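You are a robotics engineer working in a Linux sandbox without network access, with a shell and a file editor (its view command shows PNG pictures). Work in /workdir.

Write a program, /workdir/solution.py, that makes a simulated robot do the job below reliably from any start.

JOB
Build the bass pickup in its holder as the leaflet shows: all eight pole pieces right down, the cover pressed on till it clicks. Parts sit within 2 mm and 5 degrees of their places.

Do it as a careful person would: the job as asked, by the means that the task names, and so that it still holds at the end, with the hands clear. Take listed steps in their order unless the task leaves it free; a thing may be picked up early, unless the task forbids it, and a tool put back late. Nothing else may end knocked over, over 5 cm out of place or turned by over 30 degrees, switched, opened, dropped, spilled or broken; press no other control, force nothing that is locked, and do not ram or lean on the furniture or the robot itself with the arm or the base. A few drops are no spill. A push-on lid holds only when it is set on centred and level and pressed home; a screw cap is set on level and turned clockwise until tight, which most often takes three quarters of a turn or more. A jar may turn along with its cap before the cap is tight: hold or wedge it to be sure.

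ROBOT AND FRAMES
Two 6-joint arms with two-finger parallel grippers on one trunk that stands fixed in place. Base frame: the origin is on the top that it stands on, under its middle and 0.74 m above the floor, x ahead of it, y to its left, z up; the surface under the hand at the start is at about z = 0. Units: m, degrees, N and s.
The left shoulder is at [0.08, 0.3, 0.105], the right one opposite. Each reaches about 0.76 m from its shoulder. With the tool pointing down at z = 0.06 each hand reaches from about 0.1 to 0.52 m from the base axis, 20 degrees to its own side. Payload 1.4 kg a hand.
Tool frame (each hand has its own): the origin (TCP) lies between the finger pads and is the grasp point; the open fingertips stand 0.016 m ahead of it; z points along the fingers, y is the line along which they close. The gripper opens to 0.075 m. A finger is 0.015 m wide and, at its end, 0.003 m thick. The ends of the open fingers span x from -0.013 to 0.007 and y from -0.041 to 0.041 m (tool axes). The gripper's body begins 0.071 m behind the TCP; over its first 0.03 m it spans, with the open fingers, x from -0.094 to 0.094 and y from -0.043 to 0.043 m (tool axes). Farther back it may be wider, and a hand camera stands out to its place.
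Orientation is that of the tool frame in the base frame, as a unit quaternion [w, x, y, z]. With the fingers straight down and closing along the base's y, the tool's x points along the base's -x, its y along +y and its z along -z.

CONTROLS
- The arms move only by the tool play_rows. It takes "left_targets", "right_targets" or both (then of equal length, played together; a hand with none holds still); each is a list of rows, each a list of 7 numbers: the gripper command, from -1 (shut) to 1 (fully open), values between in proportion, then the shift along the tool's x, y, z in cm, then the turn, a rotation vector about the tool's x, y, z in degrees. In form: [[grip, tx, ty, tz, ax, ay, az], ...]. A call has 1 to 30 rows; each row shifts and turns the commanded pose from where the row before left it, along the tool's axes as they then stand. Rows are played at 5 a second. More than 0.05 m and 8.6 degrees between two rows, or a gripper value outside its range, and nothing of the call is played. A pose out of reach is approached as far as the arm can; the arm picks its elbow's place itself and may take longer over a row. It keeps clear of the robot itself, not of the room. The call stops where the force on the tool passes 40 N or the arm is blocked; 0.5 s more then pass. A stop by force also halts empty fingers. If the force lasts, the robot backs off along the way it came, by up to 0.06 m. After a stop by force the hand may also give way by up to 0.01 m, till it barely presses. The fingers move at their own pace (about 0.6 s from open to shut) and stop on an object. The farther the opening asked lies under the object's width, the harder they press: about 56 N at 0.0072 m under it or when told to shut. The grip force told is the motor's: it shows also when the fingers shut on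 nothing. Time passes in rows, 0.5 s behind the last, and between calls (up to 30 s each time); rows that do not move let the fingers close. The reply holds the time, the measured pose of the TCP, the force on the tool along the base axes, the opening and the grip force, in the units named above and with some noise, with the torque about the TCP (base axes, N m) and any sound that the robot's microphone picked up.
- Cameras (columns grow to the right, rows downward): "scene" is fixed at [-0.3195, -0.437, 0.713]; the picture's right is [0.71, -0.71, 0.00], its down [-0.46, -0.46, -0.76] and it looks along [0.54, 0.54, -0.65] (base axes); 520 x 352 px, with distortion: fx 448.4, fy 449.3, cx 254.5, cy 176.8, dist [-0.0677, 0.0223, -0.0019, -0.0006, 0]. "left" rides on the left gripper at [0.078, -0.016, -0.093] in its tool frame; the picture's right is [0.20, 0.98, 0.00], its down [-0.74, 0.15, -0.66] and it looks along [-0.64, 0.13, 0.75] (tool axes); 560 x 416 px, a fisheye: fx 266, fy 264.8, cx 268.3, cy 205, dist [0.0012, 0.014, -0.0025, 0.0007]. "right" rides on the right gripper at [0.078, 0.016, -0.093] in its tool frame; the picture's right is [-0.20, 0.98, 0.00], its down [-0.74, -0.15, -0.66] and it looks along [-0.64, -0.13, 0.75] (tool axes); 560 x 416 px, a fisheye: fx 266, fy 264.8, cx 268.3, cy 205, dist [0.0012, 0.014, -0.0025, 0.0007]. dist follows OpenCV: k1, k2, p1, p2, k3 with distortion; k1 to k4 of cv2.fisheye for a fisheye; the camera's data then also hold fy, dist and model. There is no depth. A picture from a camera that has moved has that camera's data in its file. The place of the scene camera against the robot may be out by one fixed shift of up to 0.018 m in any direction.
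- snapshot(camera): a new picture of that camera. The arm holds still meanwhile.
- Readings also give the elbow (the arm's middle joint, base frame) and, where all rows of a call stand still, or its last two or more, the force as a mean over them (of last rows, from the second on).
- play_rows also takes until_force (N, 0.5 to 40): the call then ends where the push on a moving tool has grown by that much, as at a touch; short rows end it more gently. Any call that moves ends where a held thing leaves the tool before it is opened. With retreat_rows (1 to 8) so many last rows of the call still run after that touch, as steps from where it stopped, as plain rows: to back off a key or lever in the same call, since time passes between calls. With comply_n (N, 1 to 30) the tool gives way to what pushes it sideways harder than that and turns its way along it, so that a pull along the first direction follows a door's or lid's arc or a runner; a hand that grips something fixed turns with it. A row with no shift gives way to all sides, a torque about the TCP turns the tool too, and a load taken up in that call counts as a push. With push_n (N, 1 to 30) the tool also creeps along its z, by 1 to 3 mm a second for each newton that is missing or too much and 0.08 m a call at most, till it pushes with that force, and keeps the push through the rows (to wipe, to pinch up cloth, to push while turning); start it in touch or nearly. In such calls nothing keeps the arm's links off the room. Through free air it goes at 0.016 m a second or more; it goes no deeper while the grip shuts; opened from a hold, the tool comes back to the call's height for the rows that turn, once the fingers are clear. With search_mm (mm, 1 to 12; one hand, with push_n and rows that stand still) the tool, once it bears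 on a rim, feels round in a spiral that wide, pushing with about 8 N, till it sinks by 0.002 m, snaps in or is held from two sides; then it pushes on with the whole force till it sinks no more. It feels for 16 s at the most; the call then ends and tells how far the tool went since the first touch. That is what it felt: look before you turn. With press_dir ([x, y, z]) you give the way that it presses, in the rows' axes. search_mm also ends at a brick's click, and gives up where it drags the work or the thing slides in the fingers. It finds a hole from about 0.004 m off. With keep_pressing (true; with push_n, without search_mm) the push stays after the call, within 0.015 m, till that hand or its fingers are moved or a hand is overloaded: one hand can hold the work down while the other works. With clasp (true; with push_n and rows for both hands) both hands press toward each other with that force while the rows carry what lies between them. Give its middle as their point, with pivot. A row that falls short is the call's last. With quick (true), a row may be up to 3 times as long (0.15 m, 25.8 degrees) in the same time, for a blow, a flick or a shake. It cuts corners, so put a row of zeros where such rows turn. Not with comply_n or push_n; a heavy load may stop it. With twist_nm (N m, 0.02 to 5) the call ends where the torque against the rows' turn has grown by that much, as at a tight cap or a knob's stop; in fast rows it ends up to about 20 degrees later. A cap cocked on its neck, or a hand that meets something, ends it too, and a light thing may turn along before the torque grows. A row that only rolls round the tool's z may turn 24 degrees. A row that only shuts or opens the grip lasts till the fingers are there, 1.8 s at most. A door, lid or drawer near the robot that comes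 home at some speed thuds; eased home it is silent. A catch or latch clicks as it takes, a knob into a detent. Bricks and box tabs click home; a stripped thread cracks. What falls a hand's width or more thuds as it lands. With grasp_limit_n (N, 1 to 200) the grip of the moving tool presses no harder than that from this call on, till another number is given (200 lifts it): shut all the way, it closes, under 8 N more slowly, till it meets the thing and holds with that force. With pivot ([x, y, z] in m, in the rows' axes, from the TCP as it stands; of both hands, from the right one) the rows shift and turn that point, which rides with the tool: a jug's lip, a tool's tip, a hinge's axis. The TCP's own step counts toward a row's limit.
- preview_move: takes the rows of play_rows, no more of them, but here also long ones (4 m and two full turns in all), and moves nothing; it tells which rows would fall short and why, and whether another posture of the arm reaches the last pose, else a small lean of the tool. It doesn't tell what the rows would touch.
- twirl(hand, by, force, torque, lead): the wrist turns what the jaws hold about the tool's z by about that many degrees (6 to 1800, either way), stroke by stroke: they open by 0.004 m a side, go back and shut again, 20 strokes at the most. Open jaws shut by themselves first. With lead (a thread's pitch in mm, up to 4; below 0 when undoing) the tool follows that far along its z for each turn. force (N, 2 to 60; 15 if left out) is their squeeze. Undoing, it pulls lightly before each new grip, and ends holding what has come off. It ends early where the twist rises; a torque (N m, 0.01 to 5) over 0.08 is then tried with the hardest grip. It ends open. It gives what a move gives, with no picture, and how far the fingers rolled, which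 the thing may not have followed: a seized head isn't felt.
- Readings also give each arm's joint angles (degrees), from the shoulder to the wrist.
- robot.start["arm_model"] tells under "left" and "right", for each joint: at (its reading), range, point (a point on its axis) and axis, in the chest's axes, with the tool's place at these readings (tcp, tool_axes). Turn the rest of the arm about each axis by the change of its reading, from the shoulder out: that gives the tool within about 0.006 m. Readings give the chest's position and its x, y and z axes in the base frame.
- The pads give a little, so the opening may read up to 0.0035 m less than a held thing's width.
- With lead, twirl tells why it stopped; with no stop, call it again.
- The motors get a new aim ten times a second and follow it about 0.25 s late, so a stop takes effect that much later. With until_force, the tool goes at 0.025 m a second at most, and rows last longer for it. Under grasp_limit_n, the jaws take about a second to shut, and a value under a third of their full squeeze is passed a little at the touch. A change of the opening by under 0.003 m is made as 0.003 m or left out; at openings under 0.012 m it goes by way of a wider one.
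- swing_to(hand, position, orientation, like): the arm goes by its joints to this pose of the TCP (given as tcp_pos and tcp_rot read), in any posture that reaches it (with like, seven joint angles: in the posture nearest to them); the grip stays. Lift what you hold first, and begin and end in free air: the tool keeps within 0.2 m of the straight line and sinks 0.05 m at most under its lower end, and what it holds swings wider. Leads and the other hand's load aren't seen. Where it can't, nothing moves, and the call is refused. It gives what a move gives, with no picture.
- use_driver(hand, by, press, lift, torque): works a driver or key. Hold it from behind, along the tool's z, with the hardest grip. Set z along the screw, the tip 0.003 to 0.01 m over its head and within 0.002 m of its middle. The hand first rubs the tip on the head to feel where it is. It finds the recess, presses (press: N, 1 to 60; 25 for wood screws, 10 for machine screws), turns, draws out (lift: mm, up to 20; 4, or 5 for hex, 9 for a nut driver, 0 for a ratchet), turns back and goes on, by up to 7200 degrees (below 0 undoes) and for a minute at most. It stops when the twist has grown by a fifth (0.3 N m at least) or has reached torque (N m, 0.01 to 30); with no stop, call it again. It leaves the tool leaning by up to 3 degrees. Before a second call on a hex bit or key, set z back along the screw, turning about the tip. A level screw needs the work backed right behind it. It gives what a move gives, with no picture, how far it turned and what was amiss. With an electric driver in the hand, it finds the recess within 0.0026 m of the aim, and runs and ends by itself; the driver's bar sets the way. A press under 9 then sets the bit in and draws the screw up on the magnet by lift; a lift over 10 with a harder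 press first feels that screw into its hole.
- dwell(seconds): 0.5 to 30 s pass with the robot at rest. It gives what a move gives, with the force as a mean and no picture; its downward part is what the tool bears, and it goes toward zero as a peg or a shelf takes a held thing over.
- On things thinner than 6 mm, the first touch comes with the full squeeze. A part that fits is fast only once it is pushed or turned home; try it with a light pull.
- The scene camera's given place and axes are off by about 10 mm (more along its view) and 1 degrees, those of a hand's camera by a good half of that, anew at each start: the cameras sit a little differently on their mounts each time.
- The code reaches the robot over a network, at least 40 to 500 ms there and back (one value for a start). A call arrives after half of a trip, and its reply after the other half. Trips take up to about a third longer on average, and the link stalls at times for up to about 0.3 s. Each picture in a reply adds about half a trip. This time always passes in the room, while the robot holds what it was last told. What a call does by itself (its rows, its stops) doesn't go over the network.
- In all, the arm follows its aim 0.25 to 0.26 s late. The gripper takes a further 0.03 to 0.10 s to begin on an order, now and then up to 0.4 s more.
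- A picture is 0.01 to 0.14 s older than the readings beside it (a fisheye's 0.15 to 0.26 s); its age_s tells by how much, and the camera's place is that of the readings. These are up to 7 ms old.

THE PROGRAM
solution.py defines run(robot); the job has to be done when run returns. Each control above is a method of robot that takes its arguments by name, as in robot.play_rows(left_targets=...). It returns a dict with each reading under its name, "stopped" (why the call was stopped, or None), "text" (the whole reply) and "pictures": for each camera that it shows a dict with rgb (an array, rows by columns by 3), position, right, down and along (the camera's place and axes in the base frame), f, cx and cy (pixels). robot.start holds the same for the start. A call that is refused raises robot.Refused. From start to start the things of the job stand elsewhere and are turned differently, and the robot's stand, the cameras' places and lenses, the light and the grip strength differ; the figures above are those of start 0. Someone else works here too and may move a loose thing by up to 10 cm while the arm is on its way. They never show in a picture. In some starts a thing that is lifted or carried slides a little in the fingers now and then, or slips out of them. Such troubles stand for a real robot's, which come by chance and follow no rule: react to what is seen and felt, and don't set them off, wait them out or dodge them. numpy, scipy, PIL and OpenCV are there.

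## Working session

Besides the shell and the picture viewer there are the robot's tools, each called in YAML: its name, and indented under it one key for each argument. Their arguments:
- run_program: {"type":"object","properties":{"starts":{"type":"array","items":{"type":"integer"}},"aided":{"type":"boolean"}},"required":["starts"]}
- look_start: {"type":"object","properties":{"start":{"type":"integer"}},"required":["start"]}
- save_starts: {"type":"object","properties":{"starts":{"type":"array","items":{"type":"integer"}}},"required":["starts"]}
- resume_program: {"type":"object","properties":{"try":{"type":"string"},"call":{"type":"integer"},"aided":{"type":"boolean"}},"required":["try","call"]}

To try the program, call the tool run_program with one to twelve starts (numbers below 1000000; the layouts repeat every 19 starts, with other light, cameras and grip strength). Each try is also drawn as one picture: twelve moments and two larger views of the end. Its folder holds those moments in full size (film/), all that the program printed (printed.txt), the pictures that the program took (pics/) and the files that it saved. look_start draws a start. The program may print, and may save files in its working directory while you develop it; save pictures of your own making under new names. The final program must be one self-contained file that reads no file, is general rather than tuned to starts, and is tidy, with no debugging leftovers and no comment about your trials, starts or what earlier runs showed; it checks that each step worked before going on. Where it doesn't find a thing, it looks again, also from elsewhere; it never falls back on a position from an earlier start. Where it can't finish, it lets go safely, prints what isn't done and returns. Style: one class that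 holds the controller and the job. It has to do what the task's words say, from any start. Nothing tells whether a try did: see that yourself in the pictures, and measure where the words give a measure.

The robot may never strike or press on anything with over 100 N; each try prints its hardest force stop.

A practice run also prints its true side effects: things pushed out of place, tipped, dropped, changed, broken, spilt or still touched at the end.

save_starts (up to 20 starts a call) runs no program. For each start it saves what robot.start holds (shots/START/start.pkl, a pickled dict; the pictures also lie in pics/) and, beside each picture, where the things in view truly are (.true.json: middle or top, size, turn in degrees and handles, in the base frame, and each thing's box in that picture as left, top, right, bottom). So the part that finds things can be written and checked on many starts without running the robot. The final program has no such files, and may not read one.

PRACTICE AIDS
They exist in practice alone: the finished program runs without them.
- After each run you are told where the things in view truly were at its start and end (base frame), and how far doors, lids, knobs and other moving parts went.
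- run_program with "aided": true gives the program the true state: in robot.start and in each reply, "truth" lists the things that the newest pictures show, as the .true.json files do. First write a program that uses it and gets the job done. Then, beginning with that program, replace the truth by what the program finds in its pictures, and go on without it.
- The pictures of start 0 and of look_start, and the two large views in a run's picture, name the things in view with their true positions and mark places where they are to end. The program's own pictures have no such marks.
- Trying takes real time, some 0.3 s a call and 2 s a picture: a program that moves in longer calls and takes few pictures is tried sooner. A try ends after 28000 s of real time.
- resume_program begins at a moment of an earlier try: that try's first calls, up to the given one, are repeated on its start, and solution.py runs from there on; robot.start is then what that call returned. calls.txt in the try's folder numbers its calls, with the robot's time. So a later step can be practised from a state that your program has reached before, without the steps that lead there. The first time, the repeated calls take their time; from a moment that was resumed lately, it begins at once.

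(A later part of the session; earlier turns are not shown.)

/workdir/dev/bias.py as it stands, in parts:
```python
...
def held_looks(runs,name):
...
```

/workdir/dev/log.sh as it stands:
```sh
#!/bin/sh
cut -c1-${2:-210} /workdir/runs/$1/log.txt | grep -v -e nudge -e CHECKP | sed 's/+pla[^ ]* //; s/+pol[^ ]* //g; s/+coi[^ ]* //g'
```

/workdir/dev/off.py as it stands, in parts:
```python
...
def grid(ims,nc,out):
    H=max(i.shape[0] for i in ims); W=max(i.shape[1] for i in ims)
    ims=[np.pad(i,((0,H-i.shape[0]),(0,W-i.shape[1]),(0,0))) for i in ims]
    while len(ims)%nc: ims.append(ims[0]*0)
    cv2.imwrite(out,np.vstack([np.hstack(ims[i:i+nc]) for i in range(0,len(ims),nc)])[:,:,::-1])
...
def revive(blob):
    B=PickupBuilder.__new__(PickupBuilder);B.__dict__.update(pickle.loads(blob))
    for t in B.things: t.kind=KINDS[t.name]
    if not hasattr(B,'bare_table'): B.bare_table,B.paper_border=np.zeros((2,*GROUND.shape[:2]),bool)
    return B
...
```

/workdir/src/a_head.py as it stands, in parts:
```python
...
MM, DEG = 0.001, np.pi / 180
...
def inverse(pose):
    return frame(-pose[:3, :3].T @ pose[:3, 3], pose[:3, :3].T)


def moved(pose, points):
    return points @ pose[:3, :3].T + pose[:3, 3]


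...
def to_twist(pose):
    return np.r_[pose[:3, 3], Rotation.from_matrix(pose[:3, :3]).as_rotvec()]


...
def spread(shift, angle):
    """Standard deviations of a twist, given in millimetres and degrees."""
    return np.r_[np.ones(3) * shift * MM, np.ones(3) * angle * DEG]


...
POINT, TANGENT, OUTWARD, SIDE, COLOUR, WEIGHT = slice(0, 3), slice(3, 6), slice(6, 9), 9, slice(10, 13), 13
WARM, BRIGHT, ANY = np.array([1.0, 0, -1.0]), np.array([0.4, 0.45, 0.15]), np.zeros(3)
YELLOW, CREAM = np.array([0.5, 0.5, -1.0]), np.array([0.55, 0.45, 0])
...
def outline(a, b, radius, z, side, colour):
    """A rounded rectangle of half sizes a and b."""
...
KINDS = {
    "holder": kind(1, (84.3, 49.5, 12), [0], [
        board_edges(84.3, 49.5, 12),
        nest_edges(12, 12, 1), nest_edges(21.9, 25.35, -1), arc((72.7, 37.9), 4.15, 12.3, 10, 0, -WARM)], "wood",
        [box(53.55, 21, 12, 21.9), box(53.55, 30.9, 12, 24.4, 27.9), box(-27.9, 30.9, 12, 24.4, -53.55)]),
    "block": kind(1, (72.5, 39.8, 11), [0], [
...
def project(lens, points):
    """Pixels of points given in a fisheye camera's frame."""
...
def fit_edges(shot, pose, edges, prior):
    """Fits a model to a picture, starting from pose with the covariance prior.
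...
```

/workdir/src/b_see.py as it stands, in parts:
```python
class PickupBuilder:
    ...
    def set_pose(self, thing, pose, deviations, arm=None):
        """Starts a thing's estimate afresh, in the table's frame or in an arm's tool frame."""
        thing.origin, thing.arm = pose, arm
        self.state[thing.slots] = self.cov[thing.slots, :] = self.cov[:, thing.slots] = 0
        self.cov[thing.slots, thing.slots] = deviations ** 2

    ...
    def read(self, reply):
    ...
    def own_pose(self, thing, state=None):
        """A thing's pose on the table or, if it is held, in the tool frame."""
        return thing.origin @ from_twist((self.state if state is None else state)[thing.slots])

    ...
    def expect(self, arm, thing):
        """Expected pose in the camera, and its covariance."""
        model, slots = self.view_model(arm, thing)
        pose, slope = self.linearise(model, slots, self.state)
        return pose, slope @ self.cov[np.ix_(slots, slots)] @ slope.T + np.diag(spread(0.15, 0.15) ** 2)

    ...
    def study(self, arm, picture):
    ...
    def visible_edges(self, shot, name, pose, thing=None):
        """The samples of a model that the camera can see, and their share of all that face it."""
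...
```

```bash
cd /workdir; cat > dev/stat.py <<'E'
import sys,glob,re,collections
for d in sorted(glob.glob('/workdir/runs/%s_start*'%sys.argv[1]),key=lambda s:int(s.split('start')[1])):
    try: L=open(d+'/log.txt').read().split('\n')
    except Exception: print(d,'no log');continue
    out=[];cur=None
    for l in L:
        if '=== fill' in l: w=l.split();cur=[w[3][:3]+w[4][0].upper(),0,''];out.append(cur)
        elif 'touch: depth' in l: cur[1]+=1
        elif 'SETBACK' in l: cur[2]+='<%s %s>'%(l.split()[0],l.split('SETBACK')[1].strip())
        elif ' tamp ' in l: cur[2]+='T'
        elif ' proud ' in l: cur[2]+='(%.1f)'%float(l.split()[-1])
        elif 'pressed: ' in l and 'depth' not in l: cur[2]=re.sub(r'@\d+$','',cur[2])+'@'+l.split()[2]
        elif '>>' in l and 'snap' not in l and cur: cur[2]+='{%s %s}'%(l.split()[0],l.split('>>')[1][:50])
        elif 'GIVE UP' in l or 'Traceback' in l or 'LOST' in l: out.append(['!!'+l.split()[0]+l[l.find('LOST'):] if 'LOST' in l else '!!'+l,1,''])
    print(d.split('_start')[1],' '.join(o[0]+('' if o[1]==1 else 'x%d'%o[1])+o[2] for o in out),L[-2].split('real')[-1])
E
python3 dev/stat.py 021
```

```text
19 plaL coiL coiL polL polL polL polL polR polR polR polR covR@25  668.632 cpu 29.391 pics 56
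20 plaL coiL coiL polL polL polR polRT(-0.8) polL polR polRT(-0.9) polL covRx0<244 the cover is gone> covR@21  763.196 cpu 32.678 pics 61
25 plaL coiL coiL polR polR polR polR polR polR polR polR covR@21  690.819 cpu 26.897 pics 56
26 plaLx6<79 the plate does not go in> plaLx3 coiL coiL polL polR polR polR polR polR polR polR covRx0<330 the cover is gone> covR@21  867.449 cpu 33.868 pics 69
27 plaL coiL coiL polL polL polL polR polR polL polR polR covR@25  748.341 cpu 35.591 pics 56
28 plaL coiL coiL polR polR polR polR polR polR polR polR covR@21  705.277 cpu 27.864 pics 56
29 plaLx2 coiR coiL polRT(-1.5) polR polR polR polR polR polR polR covR@21  719.523 cpu 27.761 pics 58
30 plaLx0<21 the plate is gone> plaL coiL coiL polLT(-0.8) polLT(-0.6) polL polR polR polR polLT(-0.8) polR covR@21  733.847 cpu 32.735 pics 61
31 plaL coiL coiL polLT(-1.3) polL polR polR polR polL polR polR covR@17  775.599 cpu 29.669 pics 57
32 plaL coiL coiL polLT(-1.1) polR polR polRT(-1.2) polR polR polR polR covR@21  775.576 cpu 29.151 pics 58
33 plaLx6<78 the plate does not go in> plaL coiL coiL !!141LOST ['pole'] polL polL polL polL polL polLx0<254 the fingers did not get round the pole> polL polR polL covR@25  828.885 cpu 35.924 pics 66
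34 plaL coiL coiR polR polR polR polR polR polR polRT(-1.2) polR covR@17  664.624 cpu 28.119 pics 57
```

```bash
cd /workdir; dev/log.sh 021_start26 200 | sed -n '/survey/,/fill coil/p' | grep -v settle | head -70; dev/log.sh 021_start33 200 | sed -n '/survey/,/fill coil/p' | grep -v settle | head -50
```

```text
 19 survey ['block', 'cover', 'pole', 'pole', 'pole', 'pole', 'holder', 'pole', 'pole', 'pole', 'coil', 'coil', 'plate', 'pole']
 19 === fill plate left lean 5.000 cost 1.363 [0.27 0.25 0.02] [0.31 0.03 0.02]
 21    look left  
 24      lower -0.427
 24 lowered, left -0.427
 25 in hand [0.26 0.43 0.51 0.15 0.03 0.41] opening 0.053
 28    look left *pla:0.59/2 [T-E [ 0.16 -0.01 -0.53] tilt 0/0.7] 
 30    look left *pla:0.60/127 [T-E [ 0.3   1.11 -1.13] tilt 1/1.9] 
 33 touch: depth 1.005 miss [ 0.17  0.78  0.    1.   -0.39  0.06] force [-3.6  3.5  2.1]
 34 pressed: depth [0.59 0.5  1.68] force [ 2.  -2.5 12.2]
 36    look left *pla:0.48/3 [T-E [ 0.8   1.24 -1.15] tilt 1/2.5] 
 43 touch: depth -0.320 miss [ 0.23 -0.03 -0.    1.13  0.31 -0.18] force [-2.2  1.7  3.1]
 44 pressed: depth [-0.28 -0.32  0.46] force [-1.1  0.   8.4]
 46    look left *pla:0.54/5 [T-E [-0.15  0.04 -1.05] tilt 2/2.9] 
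 53 touch: depth -0.143 miss [-0.54 -1.28 -0.    1.46  1.18 -0.24] force [-3.2  4.3  1.4]
 54 pressed: depth [ 0.04 -1.23  0.94] force [ 0.1 -0.5 10.8]
 57    look left *pla:0.52/7 [T-E [-0.04  0.62 -1.8 ] tilt 2/4.7] 
 62 touch: depth -2.270 miss [ 0.   -0.5  -0.   -0.16  0.01  0.17] force [-4.   4.5  2.9]
 63 pressed: depth [ 0.27  0.62 -1.54] force [ 1.2 -2.1 11.6]
 66    look left *pla:0.55/4 [T-E [ 0.62  0.51 -1.09] tilt 3/2.8] 
 70 touch: depth -1.186 miss [ 0.23  0.23 -0.    0.61  1.11  0.01] force [-3.3  3.   4.1]
 71 pressed: depth [0.33 0.4  0.04] force [-2.5  2.7  9.7]
 74    look left *pla:0.52/9 [T-E [ 0.27  0.44 -3.23] tilt 2/6.0] 
 77 touch: depth -1.371 miss [-1.15  0.1  -0.    0.8   0.32  0.02] force [-4.1  5.6  1.8]
 78 pressed: depth [-1.43  0.98 -0.6 ] force [-1.6  1.9  9.2]
 79 SETBACK the plate does not go in
 86    look left  
 86 === fill plate left lean 5.000 cost 1.775 [0.27 0.25 0.02] [0.31 0.03 0.02]
 89    look left  
 91      lower -0.000
 91 lowered, left -0.000
 92 in hand [-0.87 -0.08  0.01 -0.15  0.32 -0.02] opening 0.053
 96    look left *pla:0.62/46 [T-E [ 0.78 -0.33  0.39] tilt 1/0.9] 
 99    look left *pla:0.57/170 [T-E [ 0.21  1.01 -0.68] tilt 1/2.6] 
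102 touch: depth 0.071 miss [ 0.23  0.62  0.    1.21  0.4  -0.05] force [-2.9  1.4  1.8]
103 pressed: depth [ 0.48 -0.06  1.22] force [ 2.2 -2.7 11.4]
105    look left *pla:0.58/3 [T-E [ 0.96  0.62 -1.08] tilt 1/2.9] 
112 touch: depth 0.008 miss [0.49 0.15 0.   1.41 0.67 0.24] force [-3.8  3.4  2.1]
113 pressed: depth [0.98 0.17 2.27] force [ 1.  -1.6 10.6]
118    look left *pla:0.66/8 [T-E [ 0.85 -0.14  0.74] tilt 2/2.7] 
125 touch: depth 2.343 miss [-0.2  -0.85  0.    1.16  0.88 -0.13] force [-1.8  2.9  3.9]
126 pressed: depth [ 0.37 -1.43  2.92] force [ 0.  -0.5 10. ]
130    look left [T-E [ 0.55 -0.26 -0.55] tilt 0/0.2] 
130 seated True [0.09 0.14 0.77]
130 === fill coil left lean 5.000 cost 0.763 [ 0.2   0.03 -0.  ] [0.3  0.03 0.03]
 19 survey ['cover', 'pole', 'block', 'pole', 'holder', 'pole', 'pole', 'pole', 'coil', 'pole', 'plate', 'pole', 'coil', 'pole', 'pole']
 19 === fill plate left lean 5.000 cost 1.330 [0.24 0.35 0.02] [0.31 0.13 0.02]
 21    look left  
 24      lower 0.117
 24 lowered, left 0.117
 25 in hand [ 0.4   0.3  -0.06 -0.23 -0.15  0.11] opening 0.053
 28    look left *pla:0.71/1 [T-E [ 0.81 -0.29  0.94] tilt 1/1.2] 
 31    look left *pla:0.62/81 [T-E [ 1.04  0.55 -0.61] tilt 1/1.8] 
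 35 touch: depth 0.461 miss [-0.05  0.21  0.    0.32 -0.28  0.18] force [-5.2  3.5  1.4]
 36 pressed: depth [-0.04  0.16  0.71] force [-0.7  0.4  9.1]
 38    look left *pla:0.47/4 [T-E [ 0.87 -0.17 -1.55] tilt 1/2.3] 
 42 touch: depth -0.560 miss [-0.05  0.31 -0.    0.51  0.35  0.11] force [-1.6 -0.3  4.5]
 43 pressed: depth [-0.08  0.16  0.97] force [-1.   0.2 11.5]
 45    look left *pla:0.55/5 [T-E [ 0.98  0.16 -2.26] tilt 1/3.9] 
 52 touch: depth -0.886 miss [-0.53 -1.05 -0.    1.05  2.02 -0.17] force [-3.7  2.5  3.5]
 53 pressed: depth [-0.1  -0.28 -0.44] force [ 1.  -0.8 11.7]
 56    look left *pla:0.48/7 pol:0.18/29 [T-E [ 0.53 -0.51 -1.34] tilt 3/4.9] 
 60 touch: depth -2.163 miss [ 0.16  0.07 -0.   -0.27  0.19  0.16] force [-4.2  2.6  4.1]
 61 pressed: depth [ 0.47  2.18 -1.17] force [-0.3 -0.1 10.6]
 63    look left *pla:0.53/16 pol:0.26/27 [T-E [ 0.42 -0.5  -3.43] tilt 2/5.7] 
 66 touch: depth -2.809 miss [ 1.34  0.35 -0.   -0.34 -0.32 -0.08] force [-3.8  2.6  5. ]
 67 pressed: depth [ 1.25  1.69 -2.22] force [ 0.6 -1.  11.5]
 69    look left *pla:0.59/8 pol:0.30/37 [T-E [ 0.42 -0.54 -2.29] tilt 2/5.3] 
 76 touch: depth -1.585 miss [-0.7   0.43 -0.    1.22  1.67  0.26] force [-2.4  1.5  5.4]
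 77 pressed: depth [-0.6   2.06 -1.35] force [ 1.2 -1.9 12.8]
 78 SETBACK the plate does not go in
 85    look left pla:0.80/14 
 85 === fill plate left lean 5.000 cost 1.894 [0.25 0.35 0.02] [0.31 0.13 0.02]
 88    look left  
 92      lower 0.989
 92 lowered, left 0.989
 93 in hand [ 1.04  0.08 -0.93 -0.02  0.53 -0.23] opening 0.053
 97    look left *pla:0.65/3 pol:0.34/9 [T-E [ 1.12 -0.07  0.57] tilt 1/0.5] 
100    look left *pla:0.61/41 [T-E [ 1.01 -0.3  -0.42] tilt 1/2.3] 
103 touch: depth 1.393 miss [0.01 0.5  0.   0.68 0.8  0.06] force [-2.5  1.   2.4]
104 pressed: depth [0.65 0.28 2.35] force [-0.3  0.8 11.3]
108    look left pol:0.25/13 [T-E [ 1.3  -0.68 -0.48] tilt 0/0.2] 
108 seated True [-0.17  0.24  0.72]
108 === fill coil left lean 5.000 cost 1.105 [0.18 0.19 0.  ] [0.3  0.13 0.03]
```

```bash
cd /workdir; cat dev/show.py tmp/c2.py; python3 dev/show.py 021_start26 28,30 2.0 90,60,470,416; cp tmp/a.png tmp/b.png; python3 dev/show.py 021_start26 28,30 2.0 90,60,470,416 raw
```

```text
# show.py run calls [scale] [box] [raw]
exec(open('/workdir/dev/off.py').read())
R=load(sys.argv[1]);ns=[int(a) for a in sys.argv[2].split(',')];sc=float(sys.argv[3]) if len(sys.argv)>3 else 1
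box=[int(a) for a in sys.argv[4].split(',')] if len(sys.argv)>4 and sys.argv[4]!='-' else (0,0,560,416);ims=[]
for n in ns:
    B,s=redo(R,n)
    if 'raw' in sys.argv: B.things=[]
    im=zoom(overlay(B,s,sc,gamma=0.8),sc,box).copy();cv2.putText(im,str(n),(5,18),0,0.6,(255,255,0),2);ims.append(im)
grid(ims,max(1,min(len(ims),1700//ims[0].shape[1])),'/workdir/tmp/a.png');print('ok')
exec(open('dev/off.py').read())
ims=[]
for run,n in [a.split(':') for a in sys.argv[2:]]:
    R=load(run);B,s=redo(R,int(n));t=B.named(sys.argv[1])[0];f=s.fits.get(id(t))
    T=inverse(B.camera(s.arm))@B.pose(t);e=B.visible_edges(s,t.name,T,t)[0];px=project(s.lens,moved(T,e[:,POINT]))
    found,nn,stg,_=find_edges(s,T,e,2)
    lo=(px.min(0)-12).astype(int).clip(0);hi=(px.max(0)+12).astype(int);sc=5
    im=(255*(s.rgb/150).clip(0,1)**0.75).astype(np.uint8)[lo[1]:hi[1],lo[0]:hi[0]]
    im=cv2.resize(im,None,fx=sc,fy=sc,interpolation=cv2.INTER_CUBIC)
    for u,v,g in zip(px,found,stg):
        cv2.circle(im,tuple(int(a) for a in (u-lo+.5)*sc),1,(0,255,0),-1)
        if g>1.2: cv2.circle(im,tuple(int(a) for a in (v-lo+.5)*sc),1,(255,0,0),-1)
    ims.append(im[::-1,::-1].copy());print(run,n,f and f.match,f and f.swell,to_twist(inverse(T)@f.pose)/spread(1,1) if f else '')
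grid(ims,2,'tmp/a.png')
ok
ok
```

View /workdir/tmp/b.png

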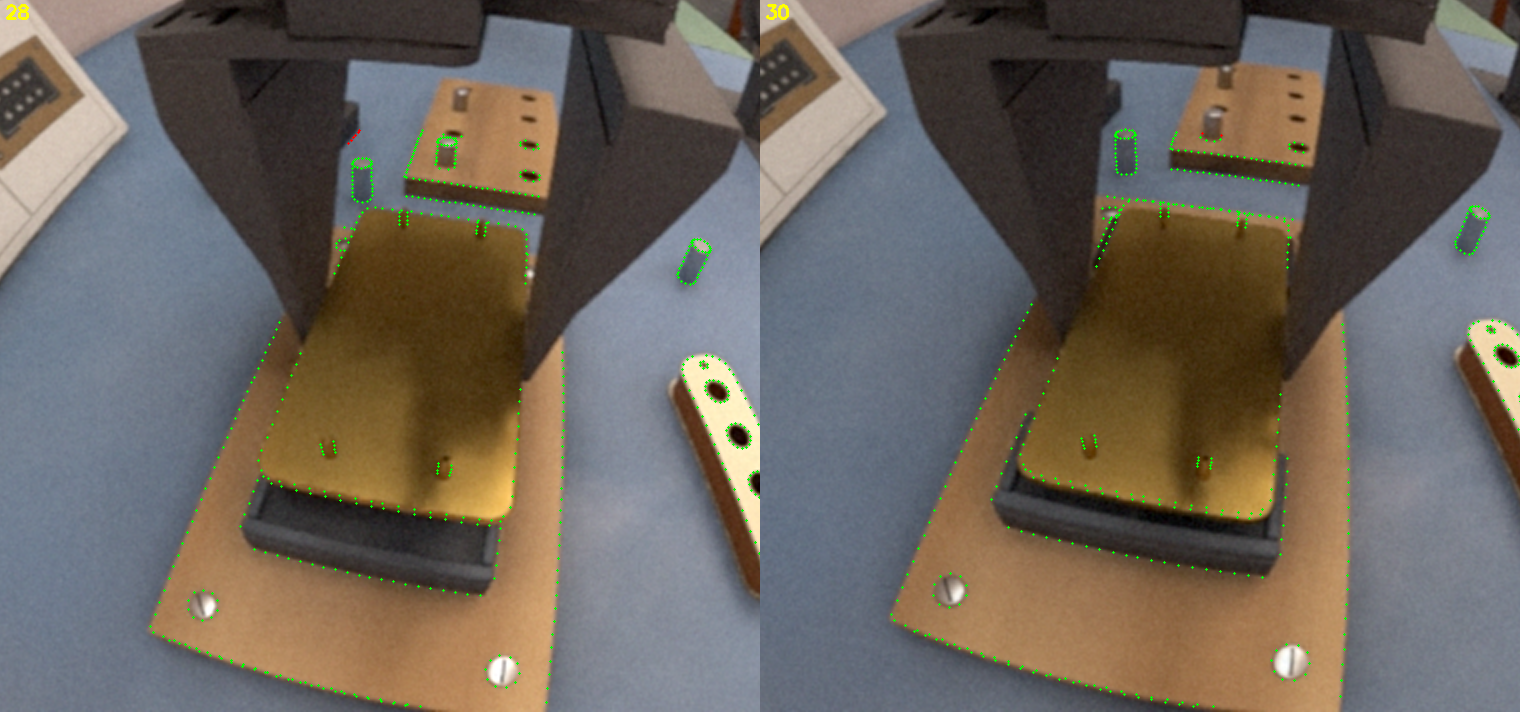

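```bash
cd /workdir; cat > tmp/h6.py <<'E'
import sys; ARG=sys.argv[1:]; sys.argv=sys.argv[:1]
exec(open('dev/bias.py').read())
RUNS=[os.path.basename(d) for d in sorted(glob.glob('runs/021_start*'))]
looks=held_looks(RUNS,'plate')
first={};sel=[]
for l in looks:
    first.setdefault(l[0],[]).append(l)
def plate(c1,c2,w0,w1):
    e=[outline(48.85,26.55,4.9,2.6,-1,c1),outline(48.85,26.55,4.9,0,1,c2),outline(48.85,26.55,4.9,2.6,1,c2)]
    e[1][:,WEIGHT]=w0;e[2][:,WEIGHT]=w1
    return np.vstack([x for x in e if x[0,WEIGHT]>0])
V={'now':plate(YELLOW,YELLOW,.05,.05),'any':plate(ANY,YELLOW,.05,.05),'anyany':plate(ANY,ANY,1,0),'anyY':plate(ANY,YELLOW,1,0),'any2':plate(ANY,ANY,.5,.5)}
shots=[]
for run,L in first.items():
    B0=revive(L[0][3]);o=B0.own_pose(B0.arms[L[0][4]['camera']=='right'].held)
    for run,n,name,blob,k,r in L[:2]:
        B=revive(blob);arm=B.arms[k['camera']=='right'];t=arm.held
        B.set_pose(t,o,spread(1,1),arm);B.detect=lambda *a:[];B.note_leaflet=lambda s:0;B.track_all=lambda s:0
        s=B.study(arm,r['pictures'][arm.name]);shots.append((run,n,B,arm,t,s))
for v,e in V.items():
    KINDS['plate'].edges=e;out=[]
    for run,n,B,arm,t,s in shots:
        pose,_=B.expect(arm,t);ed=B.visible_edges(s,'plate',pose,t)[0]
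        f=fit_edges(s,pose,ed,np.diag(spread((1,.5,1),(.4,2,.4))**2));out.append(np.r_[to_twist(inverse(pose)@f.pose)/spread(1,1),f.match,f.swell])
        if v in ARG: print(run,n,out[-1])
    out=np.array(out);print(v,'mean',out.mean(0),'sd',out.std(0),'\n    pair diff rms',np.sqrt(((out[1::2]-out[::2])**2).mean(0)))
pickle.dump(0,open('/dev/null','wb'))
E
python3 tmp/h6.py now anyany
```

```text
021_start19 28 [ 0.11 -0.11  0.14 -0.04 -0.21 -0.19  0.67 -0.45]
021_start19 31 [ 0.54 -0.13  0.73 -0.15 -1.3  -0.29  0.71 -0.17]
021_start20 27 [ 0.05 -0.03 -0.34 -0.08 -0.21  0.1   0.47 -0.37]
021_start20 30 [ 0.23 -0.05  1.46 -0.22 -2.53  0.18  0.47 -0.17]
021_start25 28 [ 0.08 -0.15 -0.34  0.02 -0.06  0.54  0.6  -0.21]
021_start25 32 [-0.17 -0.19 -0.13 -0.33 -0.24  0.46  0.68 -0.24]
021_start26 28 [ 0.1   0.03 -0.02  0.22 -0.7   0.21  0.58 -0.09]
021_start26 30 [ 0.7  -0.05  1.41 -0.1  -2.31 -0.02  0.58 -0.02]
021_start27 27 [ 0.8  -0.09 -0.72 -0.05  0.06 -0.06  0.68 -0.42]
021_start27 29 [ 1.29 -0.06  1.05 -0.19 -2.56 -0.12  0.51 -0.11]
021_start28 30 [ 0.1  -0.11  0.17  0.02 -0.42  0.27  0.69 -0.28]
021_start28 32 [ 0.35 -0.01  2.27 -0.06 -3.39  0.36  0.6  -0.19]
021_start29 29 [-0.22  0.32  2.67 -0.12  2.82  0.09  0.51 -0.2 ]
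021_start29 32 [ 0.07 -0.11  0.23 -0.13  0.08  0.44  0.75 -0.1 ]
021_start30 32 [-0.09  0.31  2.92 -0.02  3.57 -0.26  0.51  0.01]
021_start30 34 [ 0.79  0.01  0.32 -0.29 -0.83  0.13  0.55 -0.15]
021_start31 29 [ 0.97 -0.16 -0.28 -0.11 -0.58 -0.1   0.63 -0.28]
021_start31 33 [ 0.78 -0.12 -0.   -0.12 -0.42 -0.08  0.55 -0.16]
021_start32 30 [ 0.19 -0.13 -0.4  -0.03 -0.51 -0.03  0.61 -0.1 ]
021_start32 32 [ 0.25 -0.06  1.37 -0.11 -2.63 -0.07  0.56  0.01]
021_start33 28 [-0.29 -0.09 -0.47 -0.05 -0.14 -0.03  0.7  -0.32]
021_start33 31 [ 0.17 -0.06  0.58 -0.29 -1.58 -0.07  0.62 -0.13]
021_start34 28 [-0.26 -0.1  -0.21 -0.05 -0.02  0.14  0.58 -0.06]
021_start34 31 [-0.83 -0.12 -0.18  0.28  1.06  0.12  0.62 -0.06]
now mean [ 0.24 -0.05  0.51 -0.08 -0.54  0.07  0.6  -0.18] sd [0.46 0.12 1.   0.14 1.55 0.22 0.08 0.12] 
    pair diff rms [0.45 0.16 1.59 0.21 2.23 0.18 0.1  0.16]
any mean [ 0.03 -0.14  0.09 -0.08 -0.1   0.05  0.7  -0.23] sd [0.45 0.12 0.41 0.16 0.86 0.26 0.11 0.15] 
    pair diff rms [0.36 0.17 0.51 0.14 1.3  0.28 0.13 0.22]
021_start19 28 [ 0.49 -0.06  0.72 -0.22  1.1  -0.28  0.77 -0.41]
021_start19 31 [ 1.13 -0.08 -0.07 -0.25  0.48 -0.33  0.8  -0.03]
021_start20 27 [ 0.63  0.04 -0.48 -0.22  0.26  0.2   0.55 -0.28]
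021_start20 30 [ 0.83 -0.11 -0.37 -0.2   0.57  0.06  0.56 -0.11]
021_start25 28 [-0.02 -0.12 -0.11 -0.03  0.66  0.56  0.64 -0.28]
021_start25 32 [ 0.35 -0.05 -0.27 -0.08  0.77  0.52  0.75 -0.29]
021_start26 28 [ 0.49  0.06  0.74  0.1   1.    0.01  0.76 -0.33]
021_start26 30 [ 1.01 -0.01  0.26  0.18  0.69  0.11  0.76  0.  ]
021_start27 27 [ 2.39 -0.09  0.32 -0.37 -2.2  -0.27  0.55  0.17]
021_start27 29 [ 1.69 -0.05 -0.57 -0.18  0.95 -0.12  0.76  0.03]
021_start28 30 [ 0.37  0.    0.76 -0.04  0.95  0.24  0.79 -0.37]
021_start28 32 [ 0.88 -0.02  0.25 -0.03  0.4   0.25  0.79  0.1 ]
021_start29 29 [ 0.84  0.02  0.1  -0.41  0.55  0.59  0.66 -0.34]
021_start29 32 [-0.05 -0.12  0.21 -0.24  0.11  0.42  0.78 -0.03]
021_start30 32 [ 0.1   0.05 -0.27 -0.25 -0.04  0.14  0.56 -0.2 ]
021_start30 34 [ 0.84  0.01 -0.34 -0.23  0.85  0.22  0.68 -0.25]
021_start31 29 [ 0.42 -0.15  0.3  -0.04  0.17 -0.12  0.7  -0.34]
021_start31 33 [ 1.04 -0.09  0.62 -0.35  0.97 -0.1   0.74 -0.28]
021_start32 30 [ 0.12 -0.08  0.54 -0.15  1.05 -0.05  0.7  -0.27]
021_start32 32 [ 0.48 -0.13  0.14 -0.31  0.87 -0.09  0.73 -0.13]
021_start33 28 [ 0.04 -0.03  0.19 -0.33  1.2  -0.14  0.78 -0.38]
021_start33 31 [ 0.34 -0.08 -0.16 -0.45  1.02 -0.11  0.73 -0.16]
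021_start34 28 [-0.24 -0.03  0.51 -0.16  1.49  0.16  0.71 -0.3 ]
021_start34 31 [ 0.14 -0.11  0.45 -0.14  0.59  0.07  0.74 -0.1 ]
anyany mean [ 0.6  -0.05  0.15 -0.18  0.6   0.08  0.71 -0.19] sd [0.58 0.06 0.39 0.15 0.69 0.26 0.08 0.16] 
    pair diff rms [0.56 0.08 0.44 0.13 1.05 0.09 0.09 0.25]
anyY mean [ 0.58 -0.05  0.11 -0.19  0.55  0.09  0.71 -0.2 ] sd [0.61 0.06 0.39 0.15 0.66 0.26 0.08 0.16] 
    pair diff rms [0.59 0.07 0.48 0.14 1.02 0.11 0.09 0.26]
any2 mean [ 0.04 -0.13  0.06 -0.1  -0.14  0.05  0.68 -0.22] sd [0.48 0.12 0.41 0.16 0.85 0.24 0.1  0.14] 
    pair diff rms [0.32 0.16 0.51 0.11 1.33 0.27 0.12 0.2 ]
```

```bash
cd /workdir; cat > tmp/h7.py <<'E'
exec(open('tmp/h6.py').read().split('for v,e in V.items()')[0])
KINDS['plate'].edges=V['any'];ims=[]
for run,n,B,arm,t,s in shots[:16]:
    pose,_=B.expect(arm,t);ed=B.visible_edges(s,'plate',pose,t)[0]
    f=fit_edges(s,pose,ed,np.diag(spread((1,.5,.3),(.3,.2,.4))**2));pose=f.pose
    row=[]
    for x in (-48.85,48.85):
        xs=np.array([(x,0,2.6),(x,0,0)])*MM;px=project(s.lens,moved(pose,xs));c=px[0].round().astype(int);h=14;sc=7
        im=(255*(s.rgb/220).clip(0,1)**0.8).astype(np.uint8)[c[1]-h:c[1]+h,c[0]-h:c[0]+h];im=cv2.resize(im,None,fx=sc,fy=sc,interpolation=cv2.INTER_CUBIC)
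        for z,col in ((2.6,(0,255,0)),(0,(255,0,0))):
            for u in project(s.lens,moved(pose,np.array([(x,y,z) for y in (-3,0,3)])*MM)): cv2.circle(im,tuple(int(a) for a in (u-c+h+.5)*sc),1,col,-1)
        ims.append(im[::-1,::-1].copy())
grid(ims,8,'tmp/a.png')
E
python3 tmp/h7.py
```

```text
(no output)
```

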